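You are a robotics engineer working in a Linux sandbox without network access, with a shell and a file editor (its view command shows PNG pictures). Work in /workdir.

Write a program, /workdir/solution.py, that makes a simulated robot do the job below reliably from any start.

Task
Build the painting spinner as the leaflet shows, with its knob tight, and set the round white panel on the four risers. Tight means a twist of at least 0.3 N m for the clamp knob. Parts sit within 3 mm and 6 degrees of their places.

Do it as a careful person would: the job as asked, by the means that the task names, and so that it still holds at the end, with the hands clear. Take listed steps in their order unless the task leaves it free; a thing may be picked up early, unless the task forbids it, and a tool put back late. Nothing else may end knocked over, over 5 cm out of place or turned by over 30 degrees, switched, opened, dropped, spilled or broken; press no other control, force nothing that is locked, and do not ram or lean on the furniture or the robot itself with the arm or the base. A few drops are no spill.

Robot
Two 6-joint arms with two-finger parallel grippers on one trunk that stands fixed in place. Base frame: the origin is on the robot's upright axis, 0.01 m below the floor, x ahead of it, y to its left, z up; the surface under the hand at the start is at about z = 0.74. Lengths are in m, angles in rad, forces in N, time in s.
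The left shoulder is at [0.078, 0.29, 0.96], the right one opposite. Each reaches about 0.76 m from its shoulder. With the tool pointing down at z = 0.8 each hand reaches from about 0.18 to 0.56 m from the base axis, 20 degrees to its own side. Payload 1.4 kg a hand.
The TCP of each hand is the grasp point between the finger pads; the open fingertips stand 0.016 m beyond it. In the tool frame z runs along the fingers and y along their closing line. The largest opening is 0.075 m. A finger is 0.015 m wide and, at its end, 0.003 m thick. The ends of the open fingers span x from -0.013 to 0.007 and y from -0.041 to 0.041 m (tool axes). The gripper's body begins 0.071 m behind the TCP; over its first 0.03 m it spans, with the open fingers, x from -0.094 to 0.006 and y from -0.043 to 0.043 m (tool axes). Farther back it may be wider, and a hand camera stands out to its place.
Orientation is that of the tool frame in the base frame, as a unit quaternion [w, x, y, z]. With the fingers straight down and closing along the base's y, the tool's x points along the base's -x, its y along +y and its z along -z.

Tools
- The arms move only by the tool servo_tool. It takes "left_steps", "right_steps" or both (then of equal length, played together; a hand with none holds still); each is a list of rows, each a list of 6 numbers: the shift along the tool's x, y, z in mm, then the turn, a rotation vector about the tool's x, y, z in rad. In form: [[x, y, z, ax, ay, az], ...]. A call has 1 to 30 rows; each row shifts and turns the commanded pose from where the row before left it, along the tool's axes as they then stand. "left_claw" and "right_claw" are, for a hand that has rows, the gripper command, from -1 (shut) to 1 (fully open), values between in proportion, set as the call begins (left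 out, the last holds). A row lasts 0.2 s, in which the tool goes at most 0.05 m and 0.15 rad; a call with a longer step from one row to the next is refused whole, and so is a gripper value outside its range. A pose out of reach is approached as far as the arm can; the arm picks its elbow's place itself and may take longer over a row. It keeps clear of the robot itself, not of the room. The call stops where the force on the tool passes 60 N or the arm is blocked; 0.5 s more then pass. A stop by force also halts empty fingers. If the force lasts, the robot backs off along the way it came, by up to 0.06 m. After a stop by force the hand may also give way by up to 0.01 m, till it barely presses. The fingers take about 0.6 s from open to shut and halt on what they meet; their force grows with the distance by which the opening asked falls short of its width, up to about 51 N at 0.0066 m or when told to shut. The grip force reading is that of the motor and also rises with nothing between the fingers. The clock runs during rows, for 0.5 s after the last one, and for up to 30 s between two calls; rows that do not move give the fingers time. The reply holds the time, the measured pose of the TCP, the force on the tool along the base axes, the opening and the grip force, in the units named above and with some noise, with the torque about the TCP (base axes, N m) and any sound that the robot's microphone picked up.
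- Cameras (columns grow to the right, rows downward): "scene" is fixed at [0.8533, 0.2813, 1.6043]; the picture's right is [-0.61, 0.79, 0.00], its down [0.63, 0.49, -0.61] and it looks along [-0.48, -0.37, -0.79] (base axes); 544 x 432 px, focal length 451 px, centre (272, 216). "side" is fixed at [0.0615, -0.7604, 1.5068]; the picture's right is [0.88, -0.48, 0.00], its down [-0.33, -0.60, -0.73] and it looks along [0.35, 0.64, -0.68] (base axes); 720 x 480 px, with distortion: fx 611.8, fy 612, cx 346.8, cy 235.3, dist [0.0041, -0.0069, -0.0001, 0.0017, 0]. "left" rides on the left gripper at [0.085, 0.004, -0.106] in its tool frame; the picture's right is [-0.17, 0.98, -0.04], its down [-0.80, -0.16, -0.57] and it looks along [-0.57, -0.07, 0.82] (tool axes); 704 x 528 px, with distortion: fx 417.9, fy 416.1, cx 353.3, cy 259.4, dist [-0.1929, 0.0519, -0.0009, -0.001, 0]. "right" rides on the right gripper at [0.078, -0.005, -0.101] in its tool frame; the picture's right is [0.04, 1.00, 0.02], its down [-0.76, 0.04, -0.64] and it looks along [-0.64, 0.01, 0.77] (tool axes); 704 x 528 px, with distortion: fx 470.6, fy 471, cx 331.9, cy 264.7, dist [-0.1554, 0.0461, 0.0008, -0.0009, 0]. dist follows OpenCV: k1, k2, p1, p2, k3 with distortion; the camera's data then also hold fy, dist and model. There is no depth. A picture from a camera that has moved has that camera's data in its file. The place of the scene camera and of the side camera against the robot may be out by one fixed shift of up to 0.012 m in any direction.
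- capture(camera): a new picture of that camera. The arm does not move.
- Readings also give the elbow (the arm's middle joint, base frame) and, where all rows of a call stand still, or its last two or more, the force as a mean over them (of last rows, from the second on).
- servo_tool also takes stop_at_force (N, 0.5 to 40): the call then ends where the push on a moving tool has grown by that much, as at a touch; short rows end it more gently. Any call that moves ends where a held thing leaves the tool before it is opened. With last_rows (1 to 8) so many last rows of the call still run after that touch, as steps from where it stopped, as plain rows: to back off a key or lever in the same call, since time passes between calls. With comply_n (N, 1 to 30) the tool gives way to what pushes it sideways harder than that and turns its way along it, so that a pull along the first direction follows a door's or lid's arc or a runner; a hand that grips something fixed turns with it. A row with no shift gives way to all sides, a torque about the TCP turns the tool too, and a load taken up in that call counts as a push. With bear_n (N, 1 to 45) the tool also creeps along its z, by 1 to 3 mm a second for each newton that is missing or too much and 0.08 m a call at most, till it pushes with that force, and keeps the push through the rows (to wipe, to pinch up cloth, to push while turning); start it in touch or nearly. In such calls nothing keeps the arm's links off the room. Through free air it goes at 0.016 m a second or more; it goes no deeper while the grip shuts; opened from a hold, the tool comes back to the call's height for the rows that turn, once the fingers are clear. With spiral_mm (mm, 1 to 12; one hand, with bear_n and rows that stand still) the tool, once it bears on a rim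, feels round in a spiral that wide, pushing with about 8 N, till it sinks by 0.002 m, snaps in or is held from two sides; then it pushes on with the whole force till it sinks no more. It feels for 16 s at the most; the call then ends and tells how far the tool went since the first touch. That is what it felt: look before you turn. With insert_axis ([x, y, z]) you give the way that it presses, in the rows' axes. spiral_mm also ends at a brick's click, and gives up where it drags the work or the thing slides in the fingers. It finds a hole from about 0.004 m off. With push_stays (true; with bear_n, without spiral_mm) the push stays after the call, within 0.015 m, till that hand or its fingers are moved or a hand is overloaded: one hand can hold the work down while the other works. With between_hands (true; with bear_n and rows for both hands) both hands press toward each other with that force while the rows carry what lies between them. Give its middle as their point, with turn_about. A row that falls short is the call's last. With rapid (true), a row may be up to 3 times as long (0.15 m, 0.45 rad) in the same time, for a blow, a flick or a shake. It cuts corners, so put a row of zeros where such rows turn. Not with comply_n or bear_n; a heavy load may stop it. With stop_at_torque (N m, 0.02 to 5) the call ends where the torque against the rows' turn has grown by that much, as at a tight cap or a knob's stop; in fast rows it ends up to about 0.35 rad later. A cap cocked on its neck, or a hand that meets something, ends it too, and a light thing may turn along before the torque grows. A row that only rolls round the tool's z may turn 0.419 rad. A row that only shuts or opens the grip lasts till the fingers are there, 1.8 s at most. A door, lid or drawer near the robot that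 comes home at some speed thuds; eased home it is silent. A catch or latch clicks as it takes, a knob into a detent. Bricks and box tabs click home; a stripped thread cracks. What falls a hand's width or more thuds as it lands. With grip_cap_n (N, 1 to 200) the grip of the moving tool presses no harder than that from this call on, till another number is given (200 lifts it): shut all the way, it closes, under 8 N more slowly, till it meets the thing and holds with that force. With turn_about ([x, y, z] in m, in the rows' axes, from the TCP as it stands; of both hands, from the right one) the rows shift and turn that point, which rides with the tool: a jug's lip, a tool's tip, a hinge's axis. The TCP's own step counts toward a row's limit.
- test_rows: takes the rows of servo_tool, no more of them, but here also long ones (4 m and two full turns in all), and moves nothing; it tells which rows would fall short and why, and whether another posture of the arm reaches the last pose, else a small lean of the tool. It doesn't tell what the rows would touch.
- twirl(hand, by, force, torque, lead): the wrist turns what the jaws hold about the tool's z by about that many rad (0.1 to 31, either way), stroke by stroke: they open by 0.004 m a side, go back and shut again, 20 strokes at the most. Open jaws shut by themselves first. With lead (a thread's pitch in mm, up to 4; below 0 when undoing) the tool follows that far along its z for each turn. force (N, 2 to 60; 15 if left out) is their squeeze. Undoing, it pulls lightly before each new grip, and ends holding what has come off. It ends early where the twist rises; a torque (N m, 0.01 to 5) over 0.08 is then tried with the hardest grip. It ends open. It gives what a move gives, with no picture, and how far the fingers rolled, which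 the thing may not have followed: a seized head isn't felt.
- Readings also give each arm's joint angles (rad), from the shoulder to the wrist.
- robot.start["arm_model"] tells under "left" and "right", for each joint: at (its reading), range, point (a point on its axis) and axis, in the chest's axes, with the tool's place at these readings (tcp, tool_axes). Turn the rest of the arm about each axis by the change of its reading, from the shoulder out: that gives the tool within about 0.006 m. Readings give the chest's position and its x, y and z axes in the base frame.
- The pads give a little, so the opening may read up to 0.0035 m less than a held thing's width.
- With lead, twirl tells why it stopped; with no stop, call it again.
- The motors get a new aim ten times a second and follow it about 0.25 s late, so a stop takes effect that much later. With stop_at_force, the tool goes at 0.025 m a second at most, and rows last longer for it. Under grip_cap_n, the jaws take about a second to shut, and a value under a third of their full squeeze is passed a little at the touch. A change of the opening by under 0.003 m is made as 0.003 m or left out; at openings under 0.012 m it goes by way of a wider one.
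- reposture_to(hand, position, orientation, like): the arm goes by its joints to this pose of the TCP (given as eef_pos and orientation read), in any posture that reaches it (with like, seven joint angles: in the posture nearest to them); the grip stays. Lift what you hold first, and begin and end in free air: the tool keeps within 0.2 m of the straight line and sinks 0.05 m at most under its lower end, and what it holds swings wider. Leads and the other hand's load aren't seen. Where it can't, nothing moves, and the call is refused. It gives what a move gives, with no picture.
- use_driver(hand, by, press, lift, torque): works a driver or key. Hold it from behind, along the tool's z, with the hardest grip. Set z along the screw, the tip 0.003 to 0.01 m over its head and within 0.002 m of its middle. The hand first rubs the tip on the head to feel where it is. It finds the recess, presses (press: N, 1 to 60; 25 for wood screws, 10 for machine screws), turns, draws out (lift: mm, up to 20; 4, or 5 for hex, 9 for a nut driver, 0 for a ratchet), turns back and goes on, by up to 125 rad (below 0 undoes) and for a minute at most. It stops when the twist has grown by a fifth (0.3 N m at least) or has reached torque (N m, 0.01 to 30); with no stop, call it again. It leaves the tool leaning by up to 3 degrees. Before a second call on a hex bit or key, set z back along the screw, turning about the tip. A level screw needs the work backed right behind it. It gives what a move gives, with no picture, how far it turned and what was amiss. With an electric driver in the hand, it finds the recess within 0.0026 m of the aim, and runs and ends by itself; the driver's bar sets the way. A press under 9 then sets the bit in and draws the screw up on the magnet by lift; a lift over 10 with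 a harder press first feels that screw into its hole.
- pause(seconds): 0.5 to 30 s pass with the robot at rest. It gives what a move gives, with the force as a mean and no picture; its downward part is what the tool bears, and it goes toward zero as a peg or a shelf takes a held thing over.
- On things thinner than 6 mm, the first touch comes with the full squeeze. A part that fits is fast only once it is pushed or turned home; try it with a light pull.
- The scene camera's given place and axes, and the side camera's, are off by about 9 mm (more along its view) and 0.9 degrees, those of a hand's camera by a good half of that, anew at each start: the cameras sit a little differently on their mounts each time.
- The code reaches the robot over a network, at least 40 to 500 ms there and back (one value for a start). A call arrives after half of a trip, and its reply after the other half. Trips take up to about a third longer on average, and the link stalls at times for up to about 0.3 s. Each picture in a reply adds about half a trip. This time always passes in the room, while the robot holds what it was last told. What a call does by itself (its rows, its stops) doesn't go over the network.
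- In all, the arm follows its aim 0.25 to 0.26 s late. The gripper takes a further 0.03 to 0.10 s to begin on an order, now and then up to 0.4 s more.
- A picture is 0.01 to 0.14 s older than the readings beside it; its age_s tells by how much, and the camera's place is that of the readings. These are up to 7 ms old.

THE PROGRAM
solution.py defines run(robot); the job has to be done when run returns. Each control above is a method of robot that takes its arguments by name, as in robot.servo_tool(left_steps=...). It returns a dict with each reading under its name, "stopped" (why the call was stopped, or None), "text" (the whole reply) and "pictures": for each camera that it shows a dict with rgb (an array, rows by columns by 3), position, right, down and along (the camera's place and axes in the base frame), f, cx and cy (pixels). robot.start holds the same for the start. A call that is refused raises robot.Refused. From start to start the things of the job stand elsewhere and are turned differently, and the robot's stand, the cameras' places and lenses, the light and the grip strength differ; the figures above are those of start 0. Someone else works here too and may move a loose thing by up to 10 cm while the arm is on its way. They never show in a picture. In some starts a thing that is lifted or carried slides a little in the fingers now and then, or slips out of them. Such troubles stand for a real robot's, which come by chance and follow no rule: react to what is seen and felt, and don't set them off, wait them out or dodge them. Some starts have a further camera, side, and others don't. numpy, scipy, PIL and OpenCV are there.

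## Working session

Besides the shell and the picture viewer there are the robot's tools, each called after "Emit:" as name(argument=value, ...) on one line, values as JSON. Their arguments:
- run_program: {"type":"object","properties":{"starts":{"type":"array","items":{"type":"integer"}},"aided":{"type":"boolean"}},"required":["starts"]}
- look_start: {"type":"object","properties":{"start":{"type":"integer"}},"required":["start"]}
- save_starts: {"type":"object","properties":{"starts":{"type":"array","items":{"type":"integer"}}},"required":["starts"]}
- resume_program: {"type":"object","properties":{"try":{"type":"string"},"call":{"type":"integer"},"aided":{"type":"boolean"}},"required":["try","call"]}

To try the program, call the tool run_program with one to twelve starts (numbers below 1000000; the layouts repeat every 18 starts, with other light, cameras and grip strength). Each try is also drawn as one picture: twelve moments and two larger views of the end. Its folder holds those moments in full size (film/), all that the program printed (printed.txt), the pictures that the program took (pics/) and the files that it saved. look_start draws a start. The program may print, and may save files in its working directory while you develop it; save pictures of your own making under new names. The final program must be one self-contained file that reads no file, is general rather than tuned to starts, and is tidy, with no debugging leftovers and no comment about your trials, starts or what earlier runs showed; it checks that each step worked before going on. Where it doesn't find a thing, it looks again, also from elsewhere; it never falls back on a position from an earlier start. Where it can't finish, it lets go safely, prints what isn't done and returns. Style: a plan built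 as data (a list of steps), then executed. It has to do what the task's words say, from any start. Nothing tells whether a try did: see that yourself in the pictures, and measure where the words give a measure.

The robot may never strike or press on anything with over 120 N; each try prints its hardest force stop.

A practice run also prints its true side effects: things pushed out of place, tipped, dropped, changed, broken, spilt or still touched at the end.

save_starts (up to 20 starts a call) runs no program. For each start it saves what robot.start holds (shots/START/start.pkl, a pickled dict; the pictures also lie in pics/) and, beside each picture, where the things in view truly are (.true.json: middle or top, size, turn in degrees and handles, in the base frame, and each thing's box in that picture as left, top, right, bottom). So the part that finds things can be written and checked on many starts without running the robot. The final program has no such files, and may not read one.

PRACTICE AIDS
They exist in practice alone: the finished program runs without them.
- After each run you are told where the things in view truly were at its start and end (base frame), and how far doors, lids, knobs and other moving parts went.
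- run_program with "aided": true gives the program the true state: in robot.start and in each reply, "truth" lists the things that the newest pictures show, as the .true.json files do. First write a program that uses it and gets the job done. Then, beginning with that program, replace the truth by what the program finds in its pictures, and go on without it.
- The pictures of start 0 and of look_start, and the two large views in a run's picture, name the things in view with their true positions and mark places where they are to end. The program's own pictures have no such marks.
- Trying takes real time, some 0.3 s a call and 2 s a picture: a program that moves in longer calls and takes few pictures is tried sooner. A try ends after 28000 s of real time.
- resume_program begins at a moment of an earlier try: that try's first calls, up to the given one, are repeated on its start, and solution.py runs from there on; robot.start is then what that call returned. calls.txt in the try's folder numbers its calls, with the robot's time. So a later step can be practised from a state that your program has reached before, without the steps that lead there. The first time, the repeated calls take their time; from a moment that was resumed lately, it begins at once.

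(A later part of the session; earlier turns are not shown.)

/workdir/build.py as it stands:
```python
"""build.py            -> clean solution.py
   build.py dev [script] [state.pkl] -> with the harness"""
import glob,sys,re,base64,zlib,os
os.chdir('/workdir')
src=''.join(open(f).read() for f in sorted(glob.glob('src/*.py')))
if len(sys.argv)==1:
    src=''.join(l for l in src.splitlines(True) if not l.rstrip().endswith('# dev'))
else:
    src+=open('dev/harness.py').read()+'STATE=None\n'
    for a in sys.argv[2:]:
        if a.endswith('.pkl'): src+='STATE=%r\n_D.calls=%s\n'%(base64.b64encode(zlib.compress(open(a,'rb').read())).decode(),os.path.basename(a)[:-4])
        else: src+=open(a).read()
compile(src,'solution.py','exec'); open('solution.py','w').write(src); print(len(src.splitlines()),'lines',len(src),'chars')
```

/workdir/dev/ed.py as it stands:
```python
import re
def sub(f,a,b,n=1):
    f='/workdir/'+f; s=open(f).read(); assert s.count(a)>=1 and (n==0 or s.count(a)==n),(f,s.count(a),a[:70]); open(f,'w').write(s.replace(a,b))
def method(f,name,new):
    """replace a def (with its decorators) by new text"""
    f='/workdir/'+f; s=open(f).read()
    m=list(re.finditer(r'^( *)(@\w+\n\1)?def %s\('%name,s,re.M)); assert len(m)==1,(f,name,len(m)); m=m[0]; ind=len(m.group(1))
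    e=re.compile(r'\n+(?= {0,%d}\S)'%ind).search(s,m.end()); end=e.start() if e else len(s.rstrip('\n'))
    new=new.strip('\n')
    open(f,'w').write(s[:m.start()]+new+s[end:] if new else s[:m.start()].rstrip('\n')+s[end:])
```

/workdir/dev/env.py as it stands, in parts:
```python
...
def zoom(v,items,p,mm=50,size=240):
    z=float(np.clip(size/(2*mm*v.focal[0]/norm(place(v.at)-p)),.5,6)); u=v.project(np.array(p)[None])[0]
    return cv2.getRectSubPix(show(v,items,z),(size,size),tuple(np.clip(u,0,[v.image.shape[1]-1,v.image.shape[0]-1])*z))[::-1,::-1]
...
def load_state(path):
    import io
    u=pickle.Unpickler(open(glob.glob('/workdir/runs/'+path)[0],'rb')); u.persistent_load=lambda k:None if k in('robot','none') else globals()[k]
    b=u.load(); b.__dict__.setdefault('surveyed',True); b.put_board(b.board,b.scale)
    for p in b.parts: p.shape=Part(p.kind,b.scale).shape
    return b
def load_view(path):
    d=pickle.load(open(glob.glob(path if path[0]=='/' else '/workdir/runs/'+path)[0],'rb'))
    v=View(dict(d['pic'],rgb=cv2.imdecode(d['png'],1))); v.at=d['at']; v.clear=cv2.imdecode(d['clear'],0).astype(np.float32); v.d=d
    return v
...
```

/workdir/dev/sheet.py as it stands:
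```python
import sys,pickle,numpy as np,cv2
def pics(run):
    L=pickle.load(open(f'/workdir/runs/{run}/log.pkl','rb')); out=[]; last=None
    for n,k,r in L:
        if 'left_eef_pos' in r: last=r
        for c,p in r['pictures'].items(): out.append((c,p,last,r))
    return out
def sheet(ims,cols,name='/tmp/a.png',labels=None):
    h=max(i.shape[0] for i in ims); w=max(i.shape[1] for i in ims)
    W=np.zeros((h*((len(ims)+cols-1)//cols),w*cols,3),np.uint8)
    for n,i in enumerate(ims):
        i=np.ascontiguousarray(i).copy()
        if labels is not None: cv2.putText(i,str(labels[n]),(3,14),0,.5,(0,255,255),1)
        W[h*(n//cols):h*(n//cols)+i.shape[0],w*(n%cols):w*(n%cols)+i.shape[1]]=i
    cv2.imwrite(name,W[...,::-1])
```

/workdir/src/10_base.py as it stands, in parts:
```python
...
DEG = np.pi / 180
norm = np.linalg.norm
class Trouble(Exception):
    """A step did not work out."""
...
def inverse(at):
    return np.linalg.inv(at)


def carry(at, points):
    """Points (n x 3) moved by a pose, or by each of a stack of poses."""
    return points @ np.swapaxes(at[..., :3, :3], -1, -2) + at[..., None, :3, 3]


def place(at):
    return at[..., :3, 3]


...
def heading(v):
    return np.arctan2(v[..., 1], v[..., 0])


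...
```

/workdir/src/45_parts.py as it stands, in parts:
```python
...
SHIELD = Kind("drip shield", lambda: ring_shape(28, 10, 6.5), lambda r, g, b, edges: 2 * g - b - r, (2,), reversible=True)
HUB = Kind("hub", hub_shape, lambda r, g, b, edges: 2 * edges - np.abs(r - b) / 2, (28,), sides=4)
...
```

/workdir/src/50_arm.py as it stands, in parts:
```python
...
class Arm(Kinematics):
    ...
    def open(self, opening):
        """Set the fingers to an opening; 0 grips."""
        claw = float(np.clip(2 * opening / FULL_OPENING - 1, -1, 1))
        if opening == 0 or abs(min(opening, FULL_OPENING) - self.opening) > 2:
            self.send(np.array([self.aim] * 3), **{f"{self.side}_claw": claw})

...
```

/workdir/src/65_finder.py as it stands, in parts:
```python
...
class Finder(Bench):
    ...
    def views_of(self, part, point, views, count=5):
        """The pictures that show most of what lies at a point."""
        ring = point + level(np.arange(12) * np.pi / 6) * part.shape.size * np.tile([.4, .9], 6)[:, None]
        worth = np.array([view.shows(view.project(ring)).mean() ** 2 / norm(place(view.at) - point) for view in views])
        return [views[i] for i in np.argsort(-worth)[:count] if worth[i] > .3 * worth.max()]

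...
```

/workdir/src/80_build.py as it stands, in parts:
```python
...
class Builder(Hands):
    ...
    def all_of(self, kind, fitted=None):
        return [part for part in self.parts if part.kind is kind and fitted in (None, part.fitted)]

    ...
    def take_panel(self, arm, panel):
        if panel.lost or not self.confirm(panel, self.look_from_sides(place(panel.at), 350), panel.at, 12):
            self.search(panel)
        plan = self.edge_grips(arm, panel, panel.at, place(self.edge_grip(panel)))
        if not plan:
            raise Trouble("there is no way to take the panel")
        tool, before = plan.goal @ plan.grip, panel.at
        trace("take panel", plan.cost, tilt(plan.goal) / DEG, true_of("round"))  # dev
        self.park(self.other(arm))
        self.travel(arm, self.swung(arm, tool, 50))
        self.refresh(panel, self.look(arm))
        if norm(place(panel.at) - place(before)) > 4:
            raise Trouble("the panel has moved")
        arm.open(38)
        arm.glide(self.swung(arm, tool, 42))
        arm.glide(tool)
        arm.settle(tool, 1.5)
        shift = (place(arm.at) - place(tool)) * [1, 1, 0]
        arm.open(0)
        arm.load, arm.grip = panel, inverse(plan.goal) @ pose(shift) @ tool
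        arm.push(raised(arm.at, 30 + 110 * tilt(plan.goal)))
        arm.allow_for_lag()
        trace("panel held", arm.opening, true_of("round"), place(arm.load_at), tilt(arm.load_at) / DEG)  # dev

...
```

```bash
cd /workdir; python - <<'E'
exec(open('dev/ed.py').read())
sub('src/80_build.py','''        if norm(place(panel.at) - place(before)) > 4:
            raise Trouble("the panel has moved")
''','''        if norm(place(panel.at) - place(before)) > 9:
            raise Trouble("the panel has moved")
        panel.at = before
''')
E
python build.py dev; cat src/40_vision.py
```

```text
2377 lines 120085 chars

# ---------------------------------------------------------------- vision

def sample(image, pixels):
    """The image's values between its pixels."""
    flat = pixels.reshape(-1, 2).astype(np.float32)
    rows = np.resize(flat, (len(flat) // 1024 + 1, 1024, 2))
    values = cv2.remap(image, rows, None, cv2.INTER_LINEAR)
    return values.reshape(-1, *image.shape[2:])[:len(flat)].reshape(pixels.shape[:-1] + image.shape[2:])


def blur(image, sigma):
    return cv2.GaussianBlur(image, (0, 0), sigma)


def ramp(values, zero, one):
    return np.clip((values - zero) / (one - zero), 0, 1)


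class View:
    """A picture, and the pose of the camera that took it."""

    def __init__(self, picture):
        self.focal = np.array([picture["f"], picture.get("fy", picture["f"])])
        self.centre = np.array([picture["cx"], picture["cy"]])
        self.dist = np.array(picture.get("dist", np.zeros(5)), float)
        at = pose(np.array(picture["position"]) * 1000)
        at[:3, :3] = np.array([picture["right"], picture["down"], picture["along"]]).T
        self.at = twist(untwist(at))
        self.image = blur(np.asarray(picture["rgb"], np.float32), .7)
        self.clear = np.zeros(self.image.shape[:2], np.float32)
        self.clear[4:-4, 4:-4] = 1
        self.hues = self.image / (self.image.sum(2, keepdims=True) + 12)
        across, down = (cv2.Sobel(self.image, -1, *order) / 8 for order in ((1, 0), (0, 1)))
        a, b, c = dot(across, across), dot(across, down), dot(down, down)
        self.grain = float(np.sqrt(8 * np.percentile(a + c, 30) + 4))
        crest = cv2.dilate(a + c, np.ones((3, 3))) + self.grain ** 2
        self.slants = np.dstack([a - c, 2 * b]) / crest[..., None]
        self.soft_slants = blur(self.slants, 1.3)
        self.arm = self.read = self.tints = None

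    def pixels(self, points):
        """Where points in the camera's frame show."""
        flat = np.clip(points[..., :2] / np.maximum(points[..., 2:], 1), -1.6, 1.6)
        square = dot(flat, flat)[..., None]
        k1, k2, p1, p2 = self.dist[:4]
        bent = (flat * (1 + square * (k1 + k2 * square)) + (square + 2 * flat ** 2) * [p2, p1]
                + 2 * flat[..., :1] * flat[..., 1:] * [p1, p2])
        return bent * self.focal + self.centre

    def project(self, points):
        return self.pixels(carry(inverse(self.at), points))

    def shows(self, pixels):
        return sample(self.clear, pixels) > .99

    def mask(self, shape, at):
        """Leave out the part of the picture that this shape covers."""
        covered = np.zeros(self.clear.shape, np.uint8)
        shares = np.linspace(0, 1, 7)[:, None, None, None]
        for corners in shape.solids:
            points = (corners + shares * (corners[:, None] - corners)).reshape(-1, 3)
            points = carry(inverse(self.at) @ at, points)
            points = points[points[:, 2] > 25]
            if len(points) > 2:
                cv2.fillConvexPoly(covered, cv2.convexHull(self.pixels(points).round().astype(np.int32)), 1)
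        self.clear[cv2.dilate(covered, np.ones((7, 7))) > 0] = 0

    def outline(self, shape, at, others=()):
        """The shape's edge points in sight, their pixels and the edges' normals there."""
        eye = place(self.at)[None]
        points, runs = shape.outline(carry(inverse(at), eye)[0])
        world = carry(at, points)
        pixels = self.project(world)
        seen = self.shows(pixels)
        for other, where in others:
            sight = unit(world - eye)
            near = seen & (norm(np.cross(sight, place(where) - eye), axis=1) < other.size + 2)
            if near.any():
                back = inverse(where)
                seen[near] = ~other.hides(carry(back, world[near] - 3 * sight[near]), carry(back, eye)[0], .5)
        runs = unit(self.project(carry(at, points[seen] + .1 * runs[seen])) - pixels[seen])
        return points[seen], pixels[seen], runs[:, ::-1] * [1, -1]

    def edges(self, pixels, normals, reach):
        """The nearest edge along each normal, and how distinct it is (0 to 1)."""
        offsets = span(reach + 1, .5)
        line = pixels[:, None] + offsets[:, None] * normals[:, None]
        aside = normals[:, None, ::-1] * [1, -1]
        colours = sum(sample(self.image, line + step * aside) for step in (-1, 0, 1)) / 3
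        change, offsets = norm(colours[:, 2:] - colours[:, :-2], axis=2), offsets[2:-2]
        before, here, after = change[:, :-2], change[:, 1:-1], change[:, 2:]
        distinct = here ** 2 / (here ** 2 + self.grain ** 2)
        merit = (here > before) * (here >= after) * here / (here + 2 * self.grain) * np.exp(-(offsets / reach) ** 2)
        best = np.arange(len(pixels)), merit.argmax(1)
        offset = offsets[best[1]] + .25 * (before - after)[best] / np.minimum((before - 2 * here + after)[best], -1e-6)
        found = merit[best] > 0
        return pixels + np.where(found, offset, 0)[:, None] * normals, found * distinct[best]

    def agreement(self, pixels, normals, slants=None):
        """How well the picture's edges run as these do, from -1 to 1."""
        doubled = np.c_[normals[:, 0] ** 2 - normals[:, 1] ** 2, 2 * normals[:, 0] * normals[:, 1]]
        return np.einsum("...ij,ij->...i", sample(self.slants if slants is None else slants, pixels), doubled)


def leeway(shifts, turns, frame=np.eye(4)):
    """How far a pose may be off along and about (degrees) a frame's axes."""
    return np.kron(np.eye(2), frame[:3, :3]) * np.r_[np.ones(3) * shifts, np.ones(3) * turns * DEG]


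@dataclass
class Fit:
    at: np.ndarray
    score: float  # mean agreement of the edges in sight
    count: int  # number of edge points in sight
    witnesses: int  # number of pictures that agree
    certainty: np.ndarray  # information on a nudge of the pose

    @property
    def evidence(self):
        """The score, less what a few points may reach by chance."""
        return self.score - 2.5 / np.sqrt(self.count + 1)


def fit(views, shape, at, freedom, reaches=(3, 2, 1.5, 1.5), others=(), expected=None):
    """Pull a shape's edges onto the pictures' edges, within some freedom of the expected pose."""
    expected = at if expected is None else expected
    prior = np.linalg.inv(freedom @ freedom.T + 1e-10 * np.eye(6))
    small = np.array([.01] * 3 + [1e-4] * 3)
    for reach in reaches:
        matches = []
        for view in views:
            points, pixels, normals = view.outline(shape, at, others)
            matches.append((view, points, normals, *view.edges(pixels, normals, reach)))
        for _ in range(3):
            trials = nudged(at, np.vstack([np.zeros(6), np.diag(small)]))
            certainty, pull = np.zeros((6, 6)), prior @ gap(expected, at)
            for view, points, normals, found, distinct in matches:
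                misses = dot(view.project(carry(trials, points)) - found, normals)
                slopes = (misses[1:] - misses[0]) / small[:, None]
                weighted = slopes * distinct / (1 + (misses[0] * 2.5 / reach) ** 2) ** 2
                certainty += weighted @ slopes.T
                pull -= weighted @ misses[0]
            at = nudged(at, np.linalg.solve(certainty + prior, pull))
    marks = [view.agreement(*view.outline(shape, at, others)[1:]) for view in views]
    count, witnesses = sum(map(len, marks)), sum(mark.sum() > .2 * len(mark) + 8 for mark in marks)
    return Fit(at, float(sum(map(np.sum, marks)) / (count + 5)), count, witnesses, certainty)


def best_fit(views, shape, guesses, freedom, others=(), reaches=(6, 4, 3, 2, 1.5)):
    """The best of the fits that start from several guesses; the first guess is preferred a little."""
    fits = [fit(views, shape, guess, freedom, reaches, others) for guess in guesses]
    return max(fits, key=lambda found: found.evidence + .02 * (found is fits[0]))


def scan(views, shape, poses, shifts, others=()):
    """Each pose under the shift that suits the pictures best, the best first."""
    results = []
    for at in poses:
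        total, count = np.zeros(len(shifts)), 20
        for view in views:
            _, pixels, normals = view.outline(shape, at, others)
            moves = view.project(place(at) + shifts) - view.project(place(at)[None])
            total += view.agreement(pixels[::2] + moves[:, None], normals[::2], view.soft_slants).sum(1)
            count += len(pixels) / 2
        results.append((total.max() / count, pose(shifts[total.argmax()]) @ at))
    return [at for _, at in sorted(results, key=lambda result: -result[0])]


def blueness(view):
    return view.hues[..., 2] - view.hues[..., 0]


def spot_foot(views, height):
    """The likeliest place of the blue foot, and how much it stands out."""
    spots = grid(np.arange(250, 750, 8), np.arange(-450, 350, 8), [height])
    ring = level(np.arange(12) * np.pi / 6)
    merit = np.zeros(len(spots))
    for view in views:
        inner, outer = (view.project(spots[:, None] + radius * ring) for radius in (40, 105))
        blue = blueness(view)
        step = sample(blue, inner) - np.percentile(sample(blue, outer), 75, axis=1)[:, None]
        merit += (np.clip(step / .15, -1, 1) * view.shows(inner)).mean(1).clip(0)
    return spots[merit.argmax()], merit.max()


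def spot_board(view, at, scale, freedom):
    """The board's rough pose by its colours: bluer than the table, and less blue than its foot."""
    share = np.linspace(0, 1, 30)[:, None]
    top = grid(*zip(BOARD_LOW[:2], BOARD_HIGH[:2]), [0])[[0, 1, 3, 2]]
    sides = list(zip(top, np.roll(top, -1, 0)))
    ring = level(np.arange(50) * np.pi / 25)
    rim = scale * np.vstack([a + share * (b - a) for a, b in sides] + [FOOT_RADIUS * ring + 6 * Z])
    out = np.vstack([np.cross(Z, unit(b - a)) + 0 * share for a, b in sides] + [ring])
    blue, random = blur(blueness(view), 1.5), np.random.default_rng(0)
    mean, spread = np.zeros(6), np.eye(6)
    for apart in np.geomspace(30, 3, 12):
        draws = random.multivariate_normal(mean, spread, 500)
        poses = nudged(at, draws @ freedom.T)
        inner, outer = (view.project(carry(poses, rim + sign * apart * out)) for sign in (-1, 1))
        step = np.tanh((sample(blue, inner) - sample(blue, outer)) / .08)
        merit = (step * (view.shows(inner) & view.shows(outer))).sum(1) - .3 * dot(draws, draws)
        best = draws[np.argsort(-merit)[:50]]
        mean, spread = best.mean(0), .75 * np.cov(best.T) + .25 * spread
    return nudged(at, freedom @ mean)


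def fit_fingers(view, opening, tool):
    """The camera's pose on its gripper, from the outline of the fingers."""
    lens = inverse(tool) @ view.at
    shape = hand_shape(opening, place(lens))
    shape.faces = []
    shifts = grid(span(12, 1), span(12, 1), span(20, 1)) @ view.at[:3, :3].T
    points, _, normals = view.outline(shape, tool)
    dark = cv2.erode(view.image.max(2), np.ones((5, 5))) < 100
    pixels = view.project(carry(tool, points[::2]) + shifts[:, None])
    merit = view.agreement(pixels, normals[::2], blur(view.slants * dark[..., None], 2)).sum(1)
    found = fit([view], shape, pose(shifts[merit.argmax()]) @ tool, leeway(5, .5), (5, 4, 3, 2, 2, 1.5))
    return inverse(found.at) @ view.at
```

Emit:
run_program(starts=[1,8], aided=true)

```text
start 1: the program ran to its end; ended at 322 s after 165 calls; force stops 0; side effects: none; picture: runs/022_start1/film.png
truly, at the start (base frame, m): spacer collar middle [0.539, 0.316, 0.746], turned 87.0 degrees; ball bearing middle [0.317, 0.153, 0.744], turned 172.0 degrees; drip shield middle [0.559, 0.177, 0.74], turned 90.0 degrees; spinner hub middle [0.436, 0.311, 0.767], turned 13.0 degrees; wide washer middle [0.365, 0.175, 0.753], turned 89.0 degrees; spinner arm middle [0.404, 0.044, 0.745], turned 174.0 degrees; spinner arm middle [0.407, 0.094, 0.745], turned 180.0 degrees; panel riser middle [0.294, -0.223, 0.766], turned 52.0 degrees; panel riser middle [0.345, -0.222, 0.766], turned 19.0 degrees; panel riser middle [0.397, -0.222, 0.766], turned -8.0 degrees; panel riser middle [0.448, -0.221, 0.766], turned -28.0 degrees; round painting panel middle [0.405, -0.394, 0.795], turned -130.0 degrees; clamp knob middle [0.531, -0.016, 0.746], turned -22.0 degrees; spinner foot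 middle [0.405, -0.086, 0.779], turned -89.0 degrees; spinner work board middle [0.395, -0.086, 0.756], turned -89.0 degrees; spinner leaflet middle [0.688, -0.107, 0.857], turned -90.0 degrees
truly, at the end (base frame, m): spacer collar middle [0.405, -0.086, 0.768], turned 46.0 degrees; ball bearing middle [0.404, -0.086, 0.781], turned 95.0 degrees; drip shield middle [0.559, 0.177, 0.74], turned 90.0 degrees; spinner hub middle [0.436, 0.311, 0.767], turned 13.0 degrees; wide washer middle [0.365, 0.175, 0.753], turned 89.0 degrees; spinner arm middle [0.404, 0.044, 0.745], turned 174.0 degrees; spinner arm middle [0.407, 0.094, 0.745], turned 180.0 degrees; panel riser middle [0.294, -0.223, 0.766], turned 52.0 degrees; panel riser middle [0.345, -0.222, 0.766], turned 19.0 degrees; panel riser middle [0.397, -0.222, 0.766], turned -8.0 degrees; panel riser middle [0.448, -0.221, 0.766], turned -28.0 degrees; round painting panel middle [0.405, -0.394, 0.795], turned -130.0 degrees; clamp knob middle [0.531, -0.016, 0.746], turned -22.0 degrees; spinner work board middle [0.395, -0.086, 0.756], turned -89.0 degrees; spinner foot middle [0.405, -0.086, 0.779], turned -89.0 degrees
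Could not yet put the drip shield on the bearing: there is no way to take the drip shield
Could not yet put the drip shield on the bearing: there is no way to take the drip shield
Could not yet put the drip shield on the bearing: there is no way to take the drip shield
Could not yet put the drip shield on the bearing: there is no way to take the drip shield
Could not yet put the drip shield on the bearing: there is no way to take the drip shield
Could not yet put the drip shield on the bearing: there is no way to take the drip shield
Not done: put the drip shield on the bearing; put the hub on the spindle; lay an arm in the hub, notch up; lay the other arm across it, notch down; put the washer on the stud; screw the clamp knob tight; set riser 1 in its arm's middle hole; set riser 2 in its arm's middle hole; set riser 3 in its arm's middle hole; set riser 4 in its arm's middle hole; lay the panel on the risers

start 8: the program ran to its end; ended at 376 s after 215 calls; force stops 0; side effects: none; picture: runs/022_start8/film.png
truly, at the start (base frame, m): spacer collar middle [0.328, -0.051, 0.748], turned 131.0 degrees; ball bearing middle [0.641, 0.129, 0.754], turned 103.0 degrees; drip shield middle [0.484, 0.183, 0.753], turned -170.0 degrees; spinner hub middle [0.562, 0.378, 0.757], turned -13.0 degrees; wide washer middle [0.465, 0.133, 0.763], turned 95.0 degrees; spinner arm middle [0.502, -0.021, 0.755], turned -171.0 degrees; spinner arm middle [0.485, 0.07, 0.755], turned 169.0 degrees; panel riser middle [0.401, -0.262, 0.775], turned 142.0 degrees; panel riser middle [0.451, -0.26, 0.775], turned -20.0 degrees; panel riser middle [0.502, -0.259, 0.775], turned 89.0 degrees; panel riser middle [0.553, -0.258, 0.775], turned 26.0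 degrees; round painting panel middle [0.514, -0.423, 0.805], turned -100.0 degrees; clamp knob middle [0.476, 0.293, 0.741], turned -155.0 degrees; spinner foot middle [0.508, -0.125, 0.789], turned -89.0 degrees; spinner work board middle [0.499, -0.125, 0.766], turned -89.0 degrees
truly, at the end (base frame, m): spacer collar middle [0.508, -0.125, 0.778], turned -68.0 degrees; ball bearing middle [0.508, -0.125, 0.791], turned 79.0 degrees; drip shield middle [0.508, -0.124, 0.801], turned -125.0 degrees; spinner hub middle [0.562, 0.378, 0.757], turned -13.0 degrees; wide washer middle [0.465, 0.133, 0.763], turned 95.0 degrees; spinner arm middle [0.502, -0.021, 0.755], turned -171.0 degrees; spinner arm middle [0.485, 0.07, 0.755], turned 169.0 degrees; panel riser middle [0.401, -0.262, 0.775], turned 142.0 degrees; panel riser middle [0.451, -0.26, 0.775], turned -20.0 degrees; panel riser middle [0.502, -0.259, 0.775], turned 89.0 degrees; panel riser middle [0.553, -0.258, 0.775], turned 26.0 degrees; round painting panel middle [0.514, -0.423, 0.805], turned -100.0 degrees; clamp knob middle [0.476, 0.293, 0.741], turned -155.0 degrees; spinner work board middle [0.499, -0.125, 0.766], turned -89.0 degrees; spinner foot middle [0.508, -0.125, 0.789], turned -89.0 degrees
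Could not yet put the hub on the spindle: there is no way to take the hub
Could not yet put the hub on the spindle: there is no way to take the hub
Could not yet put the hub on the spindle: there is no way to take the hub
Could not yet put the hub on the spindle: there is no way to take the hub
Could not yet put the hub on the spindle: there is no way to take the hub
Could not yet put the hub on the spindle: there is no way to take the hub
Not done: put the hub on the spindle; lay an arm in the hub, notch up; lay the other arm across it, notch down; put the washer on the stud; screw the clamp knob tight; set riser 1 in its arm's middle hole; set riser 2 in its arm's middle hole; set riser 3 in its arm's middle hole; set riser 4 in its arm's middle hole; lay the panel on the risers
```

```bash
cd /workdir; cat dev/env.py; for r in 022_start1 022_start8; do echo == $r; dev/tr $r 0 400 "tie\| foot \| turn \| rotor \|sink\|gripped\|spot" | grep -v "view " | cut -c1-170 | head -70; ls runs/$r/states; done
```

```text
import glob,pickle,os,sys,time
sys.path.insert(0,'/workdir/dev')
for _f in sorted(glob.glob('/workdir/src/[1-8]*.py')): exec(compile(open(_f).read(),_f,'exec'))
from truths import truth,STARTS
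from sheet import sheet
np.set_printoptions(precision=2,suppress=True,linewidth=200)
def start(s): return pickle.load(open(f'/workdir/shots/{s}/start.pkl','rb'))
def toolpose(r,h):
    w,x,y,z=r[h+'_orientation']; return pose(np.array(r[h+'_eef_pos'])*1e3,Rotation.from_quat([x,y,z,w]).as_rotvec())
def show(v,items,z=1,mask=False):
    im=v.image*(.6+.4*v.clear[...,None]) +(1-v.clear[...,None])*[0,0,50] if mask else v.image
    im=cv2.resize(im.clip(0,255).astype(np.uint8),None,fx=z,fy=z,interpolation=cv2.INTER_CUBIC)
    for it in items:
        for u in v.outline(it[0],it[1])[1]: cv2.circle(im,tuple(np.round(((u+.5)*z-.5)*16).astype(int)),11,it[2] if len(it)>2 else (0,255,0),-1,cv2.LINE_AA,4)
    return im
def zoom(v,items,p,mm=50,size=240):
    z=float(np.clip(size/(2*mm*v.focal[0]/norm(place(v.at)-p)),.5,6)); u=v.project(np.array(p)[None])[0]
    return cv2.getRectSubPix(show(v,items,z),(size,size),tuple(np.clip(u,0,[v.image.shape[1]-1,v.image.shape[0]-1])*z))[::-1,::-1]
def trace(*a): print(*a)
def trace_view(b,v,f,g): print(v.arm.side[0],'sc %.2f n%d'%(f.score,f.count),'chg %.1f %.2f'%(norm(g[:3]),norm(g[3:])/DEG),'trim %.1f %.2f'%(norm(v.arm.trim[:3]),norm(v.arm.trim[3:])/DEG),'s%.4f'%b.scale,place(b.board).round(1))
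def load_state(path):
    import io
    u=pickle.Unpickler(open(glob.glob('/workdir/runs/'+path)[0],'rb')); u.persistent_load=lambda k:None if k in('robot','none') else globals()[k]
    b=u.load(); b.__dict__.setdefault('surveyed',True); b.put_board(b.board,b.scale)
    for p in b.parts: p.shape=Part(p.kind,b.scale).shape
    return b
def load_view(path):
    d=pickle.load(open(glob.glob(path if path[0]=='/' else '/workdir/runs/'+path)[0],'rb'))
    v=View(dict(d['pic'],rgb=cv2.imdecode(d['png'],1))); v.at=d['at']; v.clear=cv2.imdecode(d['clear'],0).astype(np.float32); v.d=d
    return v
def why(b,a,p,tool,op=None):
    poses=np.concatenate([raised(tool,[3,8]),backed(raised(tool,3),[20,APPROACH])]); h=a.hand(op or min(75,p.width+SPREAD)); read=a.reading(poses)
    wrist=carry(poses@inverse(read),a.bones(a.joints(read))[:,-3:])
    for n,s,at in [('board',b.board_shape,b.board),('room',b.room_shape,b.board)]+[(q.kind.name,q.shape,q.at) for q in b.parts if q is not p and q.at is not None]:
        g=h.apart(poses,s,at); w=s.distance(carry(inverse(at),wrist)).min(1)-42
        if min(g.min(),w.min())<8: print('  ',n,g,w)
    print('   trunk',h.apart(read,b.TRUNK,np.eye(4)))
SURVEYS=[1,3,6,8,9,12,13,14,16,25]
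def survey_of(s,run='013',redo=False):
    d=f'/workdir/runs/{run}_start{s}'; b=load_state(f'{run}_start{s}/states/42.pkl'); vs=[load_view(f) for f in sorted(glob.glob(d+'/views/*.pkl'))]
    T=pickle.load(open(d+'/truth.pkl','rb'))
    if redo:
        b.sightings=[]; b.surveyed=False; b.put_board(pose(place(b.board)+[10,5,5]),.96)
        for a in b.arms: a.errors=a.errors*0
        for v in vs*2:
            v.arm=b.arms[v.d['side']=='left']; v.read=v.d['read']; b.sightings=[x for x in b.sightings if x[1] is not v.read]; v.at=v.arm.truly(v.read)@v.arm.lens; b.register(v)
    r=np.array(sorted(t['centre'] for t in T if 'riser' in t['name']))*1e3; f=[t for t in T if 'foot' in t['name']][0]
    W=b.board@inverse(pose([f['centre'][0]*1e3,f['centre'][1]*1e3,f['foot_top_z'][0]*1e3],Z*heading(r[-1]-r[0])))
    for t in T: t['p']=carry(W,np.array([t['centre']])*1e3)[0]
    return b,vs,T,norm(r[-1]-r[0])/165
def servo(run):
    out=[]
    with open(f'/workdir/runs/{run}/servo.pkl','rb') as f:
        while True:
            try: out.append(pickle.load(f))
            except EOFError: return out
== 022_start1
41 fit#2 confirm riser sc .64 n467 [286.6 -220.4 770.] tilt .0 [-.8 -.64 -.16] [.64]
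41 fit#3 confirm riser sc .58 n497 [338.1 -219.6 770.1] tilt .0 [-.75 -.67 -.11] [.58]
41 fit#4 confirm riser sc .61 n498 [389.7 -218.6 770.1] tilt .0 [-.52 -.51 -.12] [.61]
41 fit#5 confirm riser sc .63 n489 [441.2 -217.9 770.1] tilt .0 [-.44 -.57 -.11] [.63]
41 fit#6 confirm washer sc .48 n504 [355.2 178.8 757.1] tilt .0 [-.8 .32 0.] [.48]
48 fit#7 found panel sc .67 n724 [398.5 -391. 799.9] tilt .1
48 fit#8 found clamp knob sc .75 n473 [523. -11.3 750.5] tilt .0
48 fit#9 found drip shield sc .60 n898 [549.4 181.9 744.3] tilt 27.8
48 fit#10 found ball bearing sc .67 n1120 [307.2 156.2 748.] tilt .0
48 fit#11 found spinner arm sc .67 n1674 [397.9 98.2 748.7] tilt 179.9
48 fit#12 found spinner arm sc .70 n1692 [394.9 48.1 748.3] tilt .0
48 fit#13 found hub sc .46 n1674 [425.6 315. 771.8] tilt .0
48 fit#14 found spacer collar sc .59 n479 [529.9 320.4 750.2] tilt .0
48 CHECKPOINT find the parts wall 111 cpu 36
48 take spacer collar left .81 lean 16.00 16.00
52 fit#15 confirm spacer collar sc .56 n95 [530.2 322.1 750.2] tilt .0 [.29 1.71 .01] [.56]
63 fit#16 held spacer collar sc .55 n72 [524.4 320.4 772.1] tilt 2.7 [2.14 -.45 -1.34 -.32 -.49 -.09]
68 fit#17 held spacer collar sc .57 n96 [395.6 -80.3 849.6] tilt 2.3 [.8 .14 -1.48 -.24 2.69 -.07]
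72 hover [-.42 .06 63.65] 60.78 co(405 -85 833 y46 t2) fo(405 -86 779 y-89 t0)
92 fit#18 seated spacer collar sc .62 n178 [397.1 -83.1 771.8] tilt .4 [.36 -.12 .22 .27 .28 0.] ['co(405 -86 768 y46 t0)']
92 CHECKPOINT put the spacer collar on the spindle wall 205 cpu 39
92 take ball bearing right .47 lean 16.02 16.00
96 fit#19 confirm ball bearing sc .53 n226 [307.3 155.9 748.] tilt .0 [.02 -.26 .01] [.53]
102 fit#20 held ball bearing sc .59 n176 [307.1 155.6 769.1] tilt .5 [-.66 .13 .04 -.05 .04 .02]
108 fit#21 held ball bearing sc .63 n233 [395.8 -83. 849.4] tilt .7 [-.11 -.01 .1 -.19 .57 .06]
113 hover [.03 -.5 49.17] 45.82 be(405 -87 831 y95 t1) fo(405 -86 779 y-89 t0)
125 fit#22 seated ball bearing sc .55 n389 [396.5 -83.3 784.7] tilt .5 [-.07 -.06 .06 -.34 -.32 -0.] ['be(404 -86 781 y95 t0)']
125 CHECKPOINT put the ball bearing on the collar wall 271 cpu 44
125 fetch drip shield inf inf
125 TROUBLE put the drip shield on the bearing there is no way to take the drip shield ['fit_part', 'fetch', 'make_way']
125 CHECKPOINT trouble wall 272 cpu 45
136 fetch drip shield inf inf
136 TROUBLE put the drip shield on the bearing there is no way to take the drip shield ['fit_part', 'fetch', 'make_way']
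136 CHECKPOINT trouble wall 290 cpu 46
143 fetch drip shield inf inf
143 TROUBLE put the drip shield on the bearing there is no way to take the drip shield ['fit_part', 'fetch', 'make_way']
143 CHECKPOINT trouble wall 303 cpu 48
150 fetch drip shield inf inf
150 TROUBLE put the drip shield on the bearing there is no way to take the drip shield ['fit_part', 'fetch', 'make_way']
150 CHECKPOINT trouble wall 316 cpu 49
157 fetch drip shield inf inf
157 TROUBLE put the drip shield on the bearing there is no way to take the drip shield ['fit_part', 'fetch', 'make_way']
157 CHECKPOINT trouble wall 329 cpu 51
164 fetch drip shield inf inf
164 TROUBLE put the drip shield on the bearing there is no way to take the drip shield ['fit_part', 'fetch', 'make_way']
164 CHECKPOINT trouble wall 342 cpu 52
125.pkl
136.pkl
143.pkl
150.pkl
157.pkl
164.pkl
48.pkl
92.pkl
== 022_start8
41 fit#2 confirm riser sc .61 n503 [401.8 -267.4 778.9] tilt .0 [-.96 -.34 -.14] [.61]
41 fit#3 confirm riser sc .63 n512 [452.9 -266.6 778.9] tilt .0 [-.87 -.36 -.18] [.63]
41 fit#4 confirm riser sc .67 n506 [504.1 -266. 779.] tilt .0 [-.73 -.49 -.1] [.67]
41 fit#5 confirm riser sc .69 n492 [555.3 -265.3 779.] tilt .0 [-.67 -.64 -.09] [.69]
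41 fit#6 confirm washer sc .48 n507 [469.7 127.9 766.] tilt .0 [-1.03 -.27 -.02] [.48]
48 fit#7 found panel sc .71 n725 [515.1 -429.9 808.3] tilt .1
48 fit#8 found clamp knob sc .71 n482 [483.3 288. 745.] tilt .0
48 fit#9 found drip shield sc .75 n839 [489.4 178.4 756.3] tilt .0
48 fit#10 found ball bearing sc .62 n1142 [647.2 122.2 757.3] tilt .0
48 fit#11 found spinner arm sc .69 n1743 [489.6 65.5 757.6] tilt 179.9
48 fit#12 found spinner arm sc .68 n1680 [505.8 -26.3 757.5] tilt .0
48 fit#13 found hub sc .41 n1514 [570.5 372.9 760.5] tilt 75.7
48 fit#14 found spacer collar sc .44 n563 [331.5 -55. 750.4] tilt 47.2
48 CHECKPOINT find the parts wall 103 cpu 31
48 fetch spacer collar inf 2.83
48 take spacer collar left 2.83 lean 15.48 32.00
52 fit#15 confirm spacer collar sc .58 n89 [332.7 -55.8 750.5] tilt 47.2 [1.22 -.76 0.] [.58]
59 fit#16 held spacer collar sc .50 n63 [332. -57.1 775.3] tilt 46.3 [-.87 -.16 -.44 -.06 .97 -.04]
62 fit#17 held spacer collar sc .68 n63 [380.9 143.3 787.4] tilt .7 [.29 .07 -.56 .03 .07 .02]
68 fit#18 confirm spacer collar sc .60 n83 [380.1 142.8 759.1] tilt .0 [-.76 -1.17 .02] [.6]
68 take spacer collar right .84 lean 24.01 24.00
72 fit#19 confirm spacer collar sc .54 n117 [379.9 143.2 759.1] tilt .0 [-.19 .45 -.02] [.54]
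81 fit#20 held spacer collar sc .64 n70 [378.9 143.5 779.2] tilt 1.1 [-2.13 -.05 1.53 -.06 .79 .03]
87 fit#21 held spacer collar sc .55 n83 [513. -127.6 861.7] tilt 1.1 [-.64 -.01 .94 -.1 .3 .05]
91 hover [-.28 .05 64.47] 60.34 co(507 -125 842 y-69 t2) fo(508 -125 789 y-89 t0)
106 fit#22 seated spacer collar sc .57 n201 [511.2 -132. 780.5] tilt .7 [-.03 -.14 .04 -.37 -.56 -0.] ['co(508 -125 778 y-69 t0)']
106 CHECKPOINT put the spacer collar on the spindle wall 220 cpu 38
106 take ball bearing left 3.51 lean 40.00 40.00
110 fit#23 confirm ball bearing sc .57 n227 [648.1 124.8 757.2] tilt .0 [.97 2.56 -.05] [.57]
116 fit#24 held ball bearing sc .62 n183 [647.4 125. 776.9] tilt 1.2 [-.46 -.12 1.03 -.19 .35 .16]
122 fit#25 held ball bearing sc .59 n233 [509.9 -130.8 861.1] tilt .1 [.24 -.02 -.37 .13 -.13 -.11]
128 hover [-.02 .79 48.44] 45.49 be(507 -125 837 y78 t0) fo(508 -125 789 y-89 t0)
144 fit#26 seated ball bearing sc .65 n391 [511.1 -130.6 793.5] tilt .4 [.08 .06 .03 .34 -.17 0.] ['be(508 -125 791 y79 t0)']
144 CHECKPOINT put the ball bearing on the collar wall 286 cpu 41
144 take drip shield left 3.54 lean 40.00 40.00
149 fit#27 confirm drip shield sc .74 n183 [489.3 177.6 756.2] tilt .0 [-.11 -.77 -.06] [.74]
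156 fit#28 held drip shield sc .67 n131 [487.7 177.1 778.3] tilt .2 [-1.05 -.09 1.16 -.07 .1 .06]
161 fit#29 held drip shield sc .65 n208 [511.3 -131.6 859.] tilt .1 [-.08 .01 .19 .13 .07 -.11]
165 hover [-.16 .02 39.36] 34.35 sh(508 -124 840 y-125 t0) fo(508 -125 789 y-89 t0)
176 fit#30 seated drip shield sc .74 n322 [511.7 -130. 803.6] tilt .0 [.05 .1 -.03 -.04 -.02 0.] ['sh(508 -124 801 y-125 t0)']
176 CHECKPOINT put the drip shield on the bearing wall 349 cpu 45
176 fetch hub inf inf
176 TROUBLE put the hub on the spindle there is no way to take the hub ['fit_part', 'fetch', 'make_way']
176 CHECKPOINT trouble wall 350 cpu 45
186 fetch hub inf inf
186 TROUBLE put the hub on the spindle there is no way to take the hub ['fit_part', 'fetch', 'make_way']
186 CHECKPOINT trouble wall 366 cpu 46
193 fetch hub inf inf
193 TROUBLE put the hub on the spindle there is no way to take the hub ['fit_part', 'fetch', 'make_way']
193 CHECKPOINT trouble wall 379 cpu 47
200 fetch hub inf inf
200 TROUBLE put the hub on the spindle there is no way to take the hub ['fit_part', 'fetch', 'make_way']
200 CHECKPOINT trouble wall 391 cpu 48
207 fetch hub inf inf
207 TROUBLE put the hub on the spindle there is no way to take the hub ['fit_part', 'fetch', 'make_way']
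207 CHECKPOINT trouble wall 403 cpu 49
214 fetch hub inf inf
214 TROUBLE put the hub on the spindle there is no way to take the hub ['fit_part', 'fetch', 'make_way']
214 CHECKPOINT trouble wall 415 cpu 50
106.pkl
144.pkl
176.pkl
186.pkl
193.pkl
200.pkl
207.pkl
214.pkl
48.pkl
```

```bash
cd /workdir; cat src/30_shapes.py
```

```text
# ---------------------------------------------------------------- shapes

class Shape:
    """A rigid thing: convex solids, and the edges by which a camera knows it."""

    def __init__(self, spacing=2.5):
        self.spacing = spacing
        self.points, self.runs = np.zeros((0, 3)), np.zeros((0, 3))
        self.rounds = np.zeros((0, 5))  # point on an upright axis, radius, slope of the wall
        self.solids = []

    def edge(self, points, runs):
        self.points = np.vstack([self.points, points])
        self.runs = np.vstack([self.runs, np.broadcast_to(runs, points.shape)])
        return self

    def steps(self, length):
        count = max(1, round(length / self.spacing))
        return (np.arange(count)[:, None] + .5) / count

    def line(self, a, b):
        a, b = np.array(a, float), np.array(b, float)
        return self.edge(a + self.steps(norm(b - a)) * (b - a), unit(b - a))

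    def circle(self, radius, z, x=0):
        out = level(2 * np.pi * self.steps(max(2 * np.pi * radius, 14 * self.spacing))[:, 0])
        return self.edge(out * radius + [x, 0, z], np.cross(Z, out))

    def solid(self, corners):
        self.solids.append(np.array(corners, float))
        return self

    def cone(self, r0, z0, r1, z1, middle=(0, 0), outlined=True):
        if outlined:
            low, high = np.array([*middle, z0, r0]), np.array([*middle, z1, r1])
            rows = low + self.steps(z1 - z0) * (high - low)
            self.rounds = np.vstack([self.rounds, np.c_[rows, np.full(len(rows), (r1 - r0) / (z1 - z0))]])
        out = level(np.arange(20) * np.pi / 10)
        return self.solid(np.vstack([out * r0 + [*middle, z0], out * r1 + [*middle, z1]]))

    def drum(self, radius, z0, z1):
        return self.cone(radius, z0, radius, z1).circle(radius, z0).circle(radius, z1)

    def box(self, low, high, outlined=True):
        corners = grid(*zip(low, high))
        for i, bit in product(range(8), (1, 2, 4)):
            if outlined and not i & bit:
                self.line(corners[i], corners[i | bit])
        return self.solid(corners)

    def join(self, other, at):
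        """Add another shape, turned about the upright axis or flipped."""
        self.edge(carry(at, other.points), other.runs @ at[:3, :3].T)
        self.rounds = np.vstack([self.rounds, np.c_[carry(at, other.rounds[:, :3]), other.rounds[:, 3:]]])
        self.solids += [carry(at, corners) for corners in other.solids]
        return self

    def finished(self, scale=1., lower=0.):
        """This shape lowered and scaled, with its faces and surface points worked out."""
        self.points = (self.points - lower * Z) * scale
        self.rounds = (self.rounds - [0, 0, lower, 0, 0]) * [scale, scale, scale, scale, 1]
        self.solids = [(corners - lower * Z) * scale for corners in self.solids]
        self.corners = np.vstack(self.solids)
        self.skin = np.vstack([self.corners, self.points[::3]])
        self.size = norm(self.corners, axis=1).max()
        self.faces = [np.unique(ConvexHull(c).equations.round(4), axis=0) for c in self.solids]
        return self

    def hides(self, points, eye, margin=-.2):
        """Which points the solids, grown by the margin, hide from the eye."""
        hidden = np.zeros(len(points), bool)
        for faces in self.faces:
            here = points @ faces[:, :3].T + faces[:, 3] - margin
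            there = faces[:, :3] @ eye + faces[:, 3] - margin
            cut = here / (here - there + 1e-9)
            hidden |= (np.where(here > there, cut, 0).max(1).clip(0)
                       < np.where(here < there, cut, 1).min(1).clip(None, 1))
        return hidden

    def distance(self, points):
        """A lower bound on each point's distance from the solids, negative inside."""
        return np.min([(points @ f[:, :3].T + f[:, 3]).max(-1) for f in self.faces], axis=0)

    def apart(self, poses, other, at, enough=40.):
        """The gap to another shape, for each of these poses."""
        between = inverse(at) @ poses
        gaps = np.full(len(poses), enough)
        near = ((self.distance(place(inverse(between))) < other.size + enough)
                & (other.distance(place(between)) < self.size + enough))
        if near.any():
            gaps[near] = np.minimum(other.distance(carry(between[near], self.skin)).min(1),
                                    self.distance(carry(inverse(between[near]), other.skin)).min(1))
        return np.minimum(gaps, enough)

    def outline(self, eye):
        """Points on the edges that the eye sees, and the edges' directions there."""
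        middle, radius, slope = self.rounds[:, :3], self.rounds[:, 3], self.rounds[:, 4]
        sight = eye - middle
        half = np.arccos(np.clip((radius + slope * sight[:, 2]) / norm(sight[:, :2], axis=1), -1, 1))
        points, runs = [self.points], [self.runs]
        for sign in (-1, 1):
            out = level(heading(sight) + sign * half)
            points.append(middle + radius[:, None] * out)
            runs.append(unit(Z + slope[:, None] * out))
        points, runs = np.vstack(points), np.vstack(runs)
        seen = ~self.hides(points, eye) & (np.abs(dot(runs, unit(eye - points))) < .97)
        return points[seen], runs[seen]


# The kit at full size; the board's frame is on its top, in the middle of the foot.
BOARD_LOW, BOARD_HIGH = np.array([-180, -430, -16]), np.array([160, 430, 0])
FOOT_RADIUS, BOSS_TOP, SPINDLE_TOP = 75, 23, 88
HUB_PLATE, HUB_HEIGHT = 38, 62
ARM_HOLES, ARM_HEIGHT = (78, 106, 134), 14
RISER_PEG, RISER_SHOULDER, RISER_HEIGHT = 11, 37, 51
RACK_HOLES = np.array([[-37 + 55 * i, -144.6, 4] for i in (-1.5, -.5, .5, 1.5)])
WASHER_PEG = np.array([-39.5, 280, 14])
PANEL_STAND = 55


def board_shape():
    shape = Shape(9).box(BOARD_LOW, BOARD_HIGH, outlined=False)
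    top = grid(*zip(BOARD_LOW[:2], BOARD_HIGH[:2]), [0])[[0, 1, 3, 2]]
    for a, b in zip(top, np.roll(top, 1, 0)):
        shape.line(a, b)
    shape.box(RACK_HOLES[0] + [-22, -13, -4], RACK_HOLES[-1] + [22, 13, 11])
    return shape.cone(9, 0, 9, WASHER_PEG[2], WASHER_PEG[:2], outlined=False)


def foot_shape():
    shape = Shape(3.5).drum(FOOT_RADIUS, 0, 10).cone(FOOT_RADIUS, 10, 20, 17.3, outlined=False)
    return shape.drum(20, 17.3, BOSS_TOP).cone(5.9, BOSS_TOP, 5.9, SPINDLE_TOP - 1.6).circle(4.3, SPINDLE_TOP)


def room_shape(scale, clutter):
    """The table, raised by the height of what may lie on it unseen, and the leaflet behind the board."""
    shape = Shape().box((-600, -900, -100), (600, 1200, BOARD_LOW[2] + clutter), outlined=False)
    leaflet = [grid((x, 400), (-210, 210), [z]) for x, z in ((188, -16), (290, 300))]
    return shape.solid(np.vstack(leaflet)).finished(scale)


def trunk_shape():
    """The beam that bears the arms, with the distance that the robot keeps from it, and the space by the wall."""
    shape = Shape(25).box((-160, -470, 775), (160, 470, 885))
    return shape.box((-300, -1000, 0), (1000, -800, 1500), outlined=False).finished()


def ring_shape(radius, height, *marks):
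    shape = Shape(max(1.8, radius / 22)).drum(radius, 0, height)
    for mark, z in product(marks, (0, height)):
        shape.circle(mark, z)
    return shape


def hub_shape():
    shape = Shape().cone(18, 0, 18, 33).circle(18, 0).box((-26, -26, 33), (26, 26, HUB_PLATE))
    square = np.array([X + Y, Y - X, -X - Y, X - Y])
    for post in 19.35 * square:
        low, high, cap = (post + half * square + z * Z for half, z in ((6.65, HUB_PLATE), (6.65, 44.5), (4.65, 47.3)))
        shape.solid(np.vstack([low, high, cap]))
        for i in range(4):
            shape.line(low[i], high[i]).line(high[i], high[i - 1]).line(cap[i], cap[i - 1])
            if norm((low[i] + low[i - 1])[:2] / 2) < norm(post):
                shape.line(low[i], low[i - 1])
    shape.spacing = 1.5
    return shape.cone(3.8, HUB_PLATE, 3.8, HUB_HEIGHT).circle(3, HUB_HEIGHT)


def arm_shape():
    """An arm with its notch up."""
    shape = Shape(4).box((12.5, -12, 0), (150, 12, ARM_HEIGHT)).box((-150, -12, 0), (-12.5, 12, ARM_HEIGHT))
    shape.box((-13, -12, 0), (13, 12, ARM_HEIGHT / 2)).circle(4.3, 0).circle(4.3, ARM_HEIGHT / 2)
    for x, sign, z in product(ARM_HOLES, (-1, 1), (0, ARM_HEIGHT)):
        shape.circle(4.3, z, sign * x)
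    return shape


def knob_shape():
    shape = Shape(1.8).cone(16, 0, 16, 11.3).cone(16, 11.3, 15.5, 14.5).cone(15.5, 14.5, 5, 17, outlined=False)
    return shape.circle(16, 0).circle(15.5, 14.5).circle(4.5, 0)


def riser_shape():
    shape = Shape(2).drum(13, RISER_PEG, RISER_SHOULDER).cone(3.5, 0, 4, RISER_PEG, outlined=False)
    return shape.cone(5, RISER_SHOULDER, 5, 43).cone(5, 43, 2, RISER_HEIGHT)


# A finger in the tool's axes, its pad at y = 0, and the edges of it that its camera sees.
FINGER = np.array([[-44, 0, -39], [-8.2, 0, 14.6], [4.8, 0, 15.9], [6.1, 2.5, 15.5],
                   [8.8, 5.75, -15.2], [11.35, 15.4, -44.9], [12.3, 0, -59.5]])
FINGER_EDGES = ((0, 1), (1, 2), (2, 3), (3, 4), (4, 5), (2, 6))
FINGER_SECTIONS = ((-7.5, 6, 2.6, 15.8), (-28.2, 8.8, 5.8, -15.2), (-62, 13, 22.2, -66))
PAD = np.array([-1, 0, 11])  # the middle of the pads' ends
FULL_OPENING = 75


def body_shape(opening, lens):
    """The gripper without its fingers, with its camera at that place."""
    half = max(46, opening / 2 + 23)
    shape = Shape().box((-102, -half, -100), (18, half, -65), outlined=False)
    shape.cone(35, -200, 35, -100, (-44, 0), outlined=False)
    shape.box((-20, lens[1] - 9, lens[2] - 16), lens + [0, 9, 4], outlined=False)
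    return shape.solid(lens + [5, 0, -6] + 21 * unit(grid(*[(-1, 0, 1)] * 3)))


def hand_shape(opening, lens):
    shape = body_shape(opening, lens)
    for sign in (-1, 1):
        def spread(points):
            return (points + opening / 2 * Y) * [1, sign, 1]
        for a, b in FINGER_EDGES:
            shape.line(*spread(FINGER[[a, b]]))
        sections = [spread(grid((x0, x1), (0, thick), [z])) for x0, x1, thick, z in FINGER_SECTIONS]
        shape.solid(np.vstack(sections[:2])).solid(np.vstack(sections[1:]))
    return shape.finished()
```

```bash
cd /workdir/dev; cat > z1.py <<'E'
from env import *
ims=[]
for run,kind,st in (('022_start1',SHIELD,125),('022_start8',HUB,176)):
    b=load_state(f'{run}/states/{st}.pkl'); p=b.all_of(kind)[0]
    print(run,b.scale,[a.root for a in b.arms],'board',place(b.board),heading(b.board[:3,0])/DEG); print(p.at, 'on board',carry(inverse(b.board),place(p.at)[None])/b.scale)
    vs=[load_view(f) for f in sorted(glob.glob(f'/workdir/runs/{run}/views/*.pkl'))[:22]]
    vs=b.views_of(p,place(p.at),vs,4)
    ims.append(np.hstack([zoom(v,[(p.shape,p.at)],place(p.at),70,330) for v in vs]))
cv2.imwrite('/tmp/a.png',np.vstack(ims)[...,::-1])
E
OMP_NUM_THREADS=1 python z1.py
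```

```text
022_start1 0.935123528564567 [array([  60. , -300. ,  919.1]), array([ 60. , 300. , 919.1])] board [397.02 -82.79 742.6 ] 0.8985140373876472
[[  0.16  -0.87   0.47 549.44]
 [  0.98   0.18   0.   181.93]
 [ -0.09   0.46   0.88 744.34]
 [  0.     0.     0.     1.  ]] on board [[167.41 280.5    1.86]]
022_start8 0.9283229204643069 [array([  59.81, -300.02,  919.2 ]), array([ 59.99, 299.98, 919.2 ])] board [ 511.55 -131.12  751.68] 0.9111572730076012
[[ -0.97  -0.06   0.22 570.53]
 [  0.23  -0.24   0.94 372.86]
 [ -0.     0.97   0.25 760.51]
 [  0.     0.     0.     1.  ]] on board [[ 72.16 541.81   9.51]]
```

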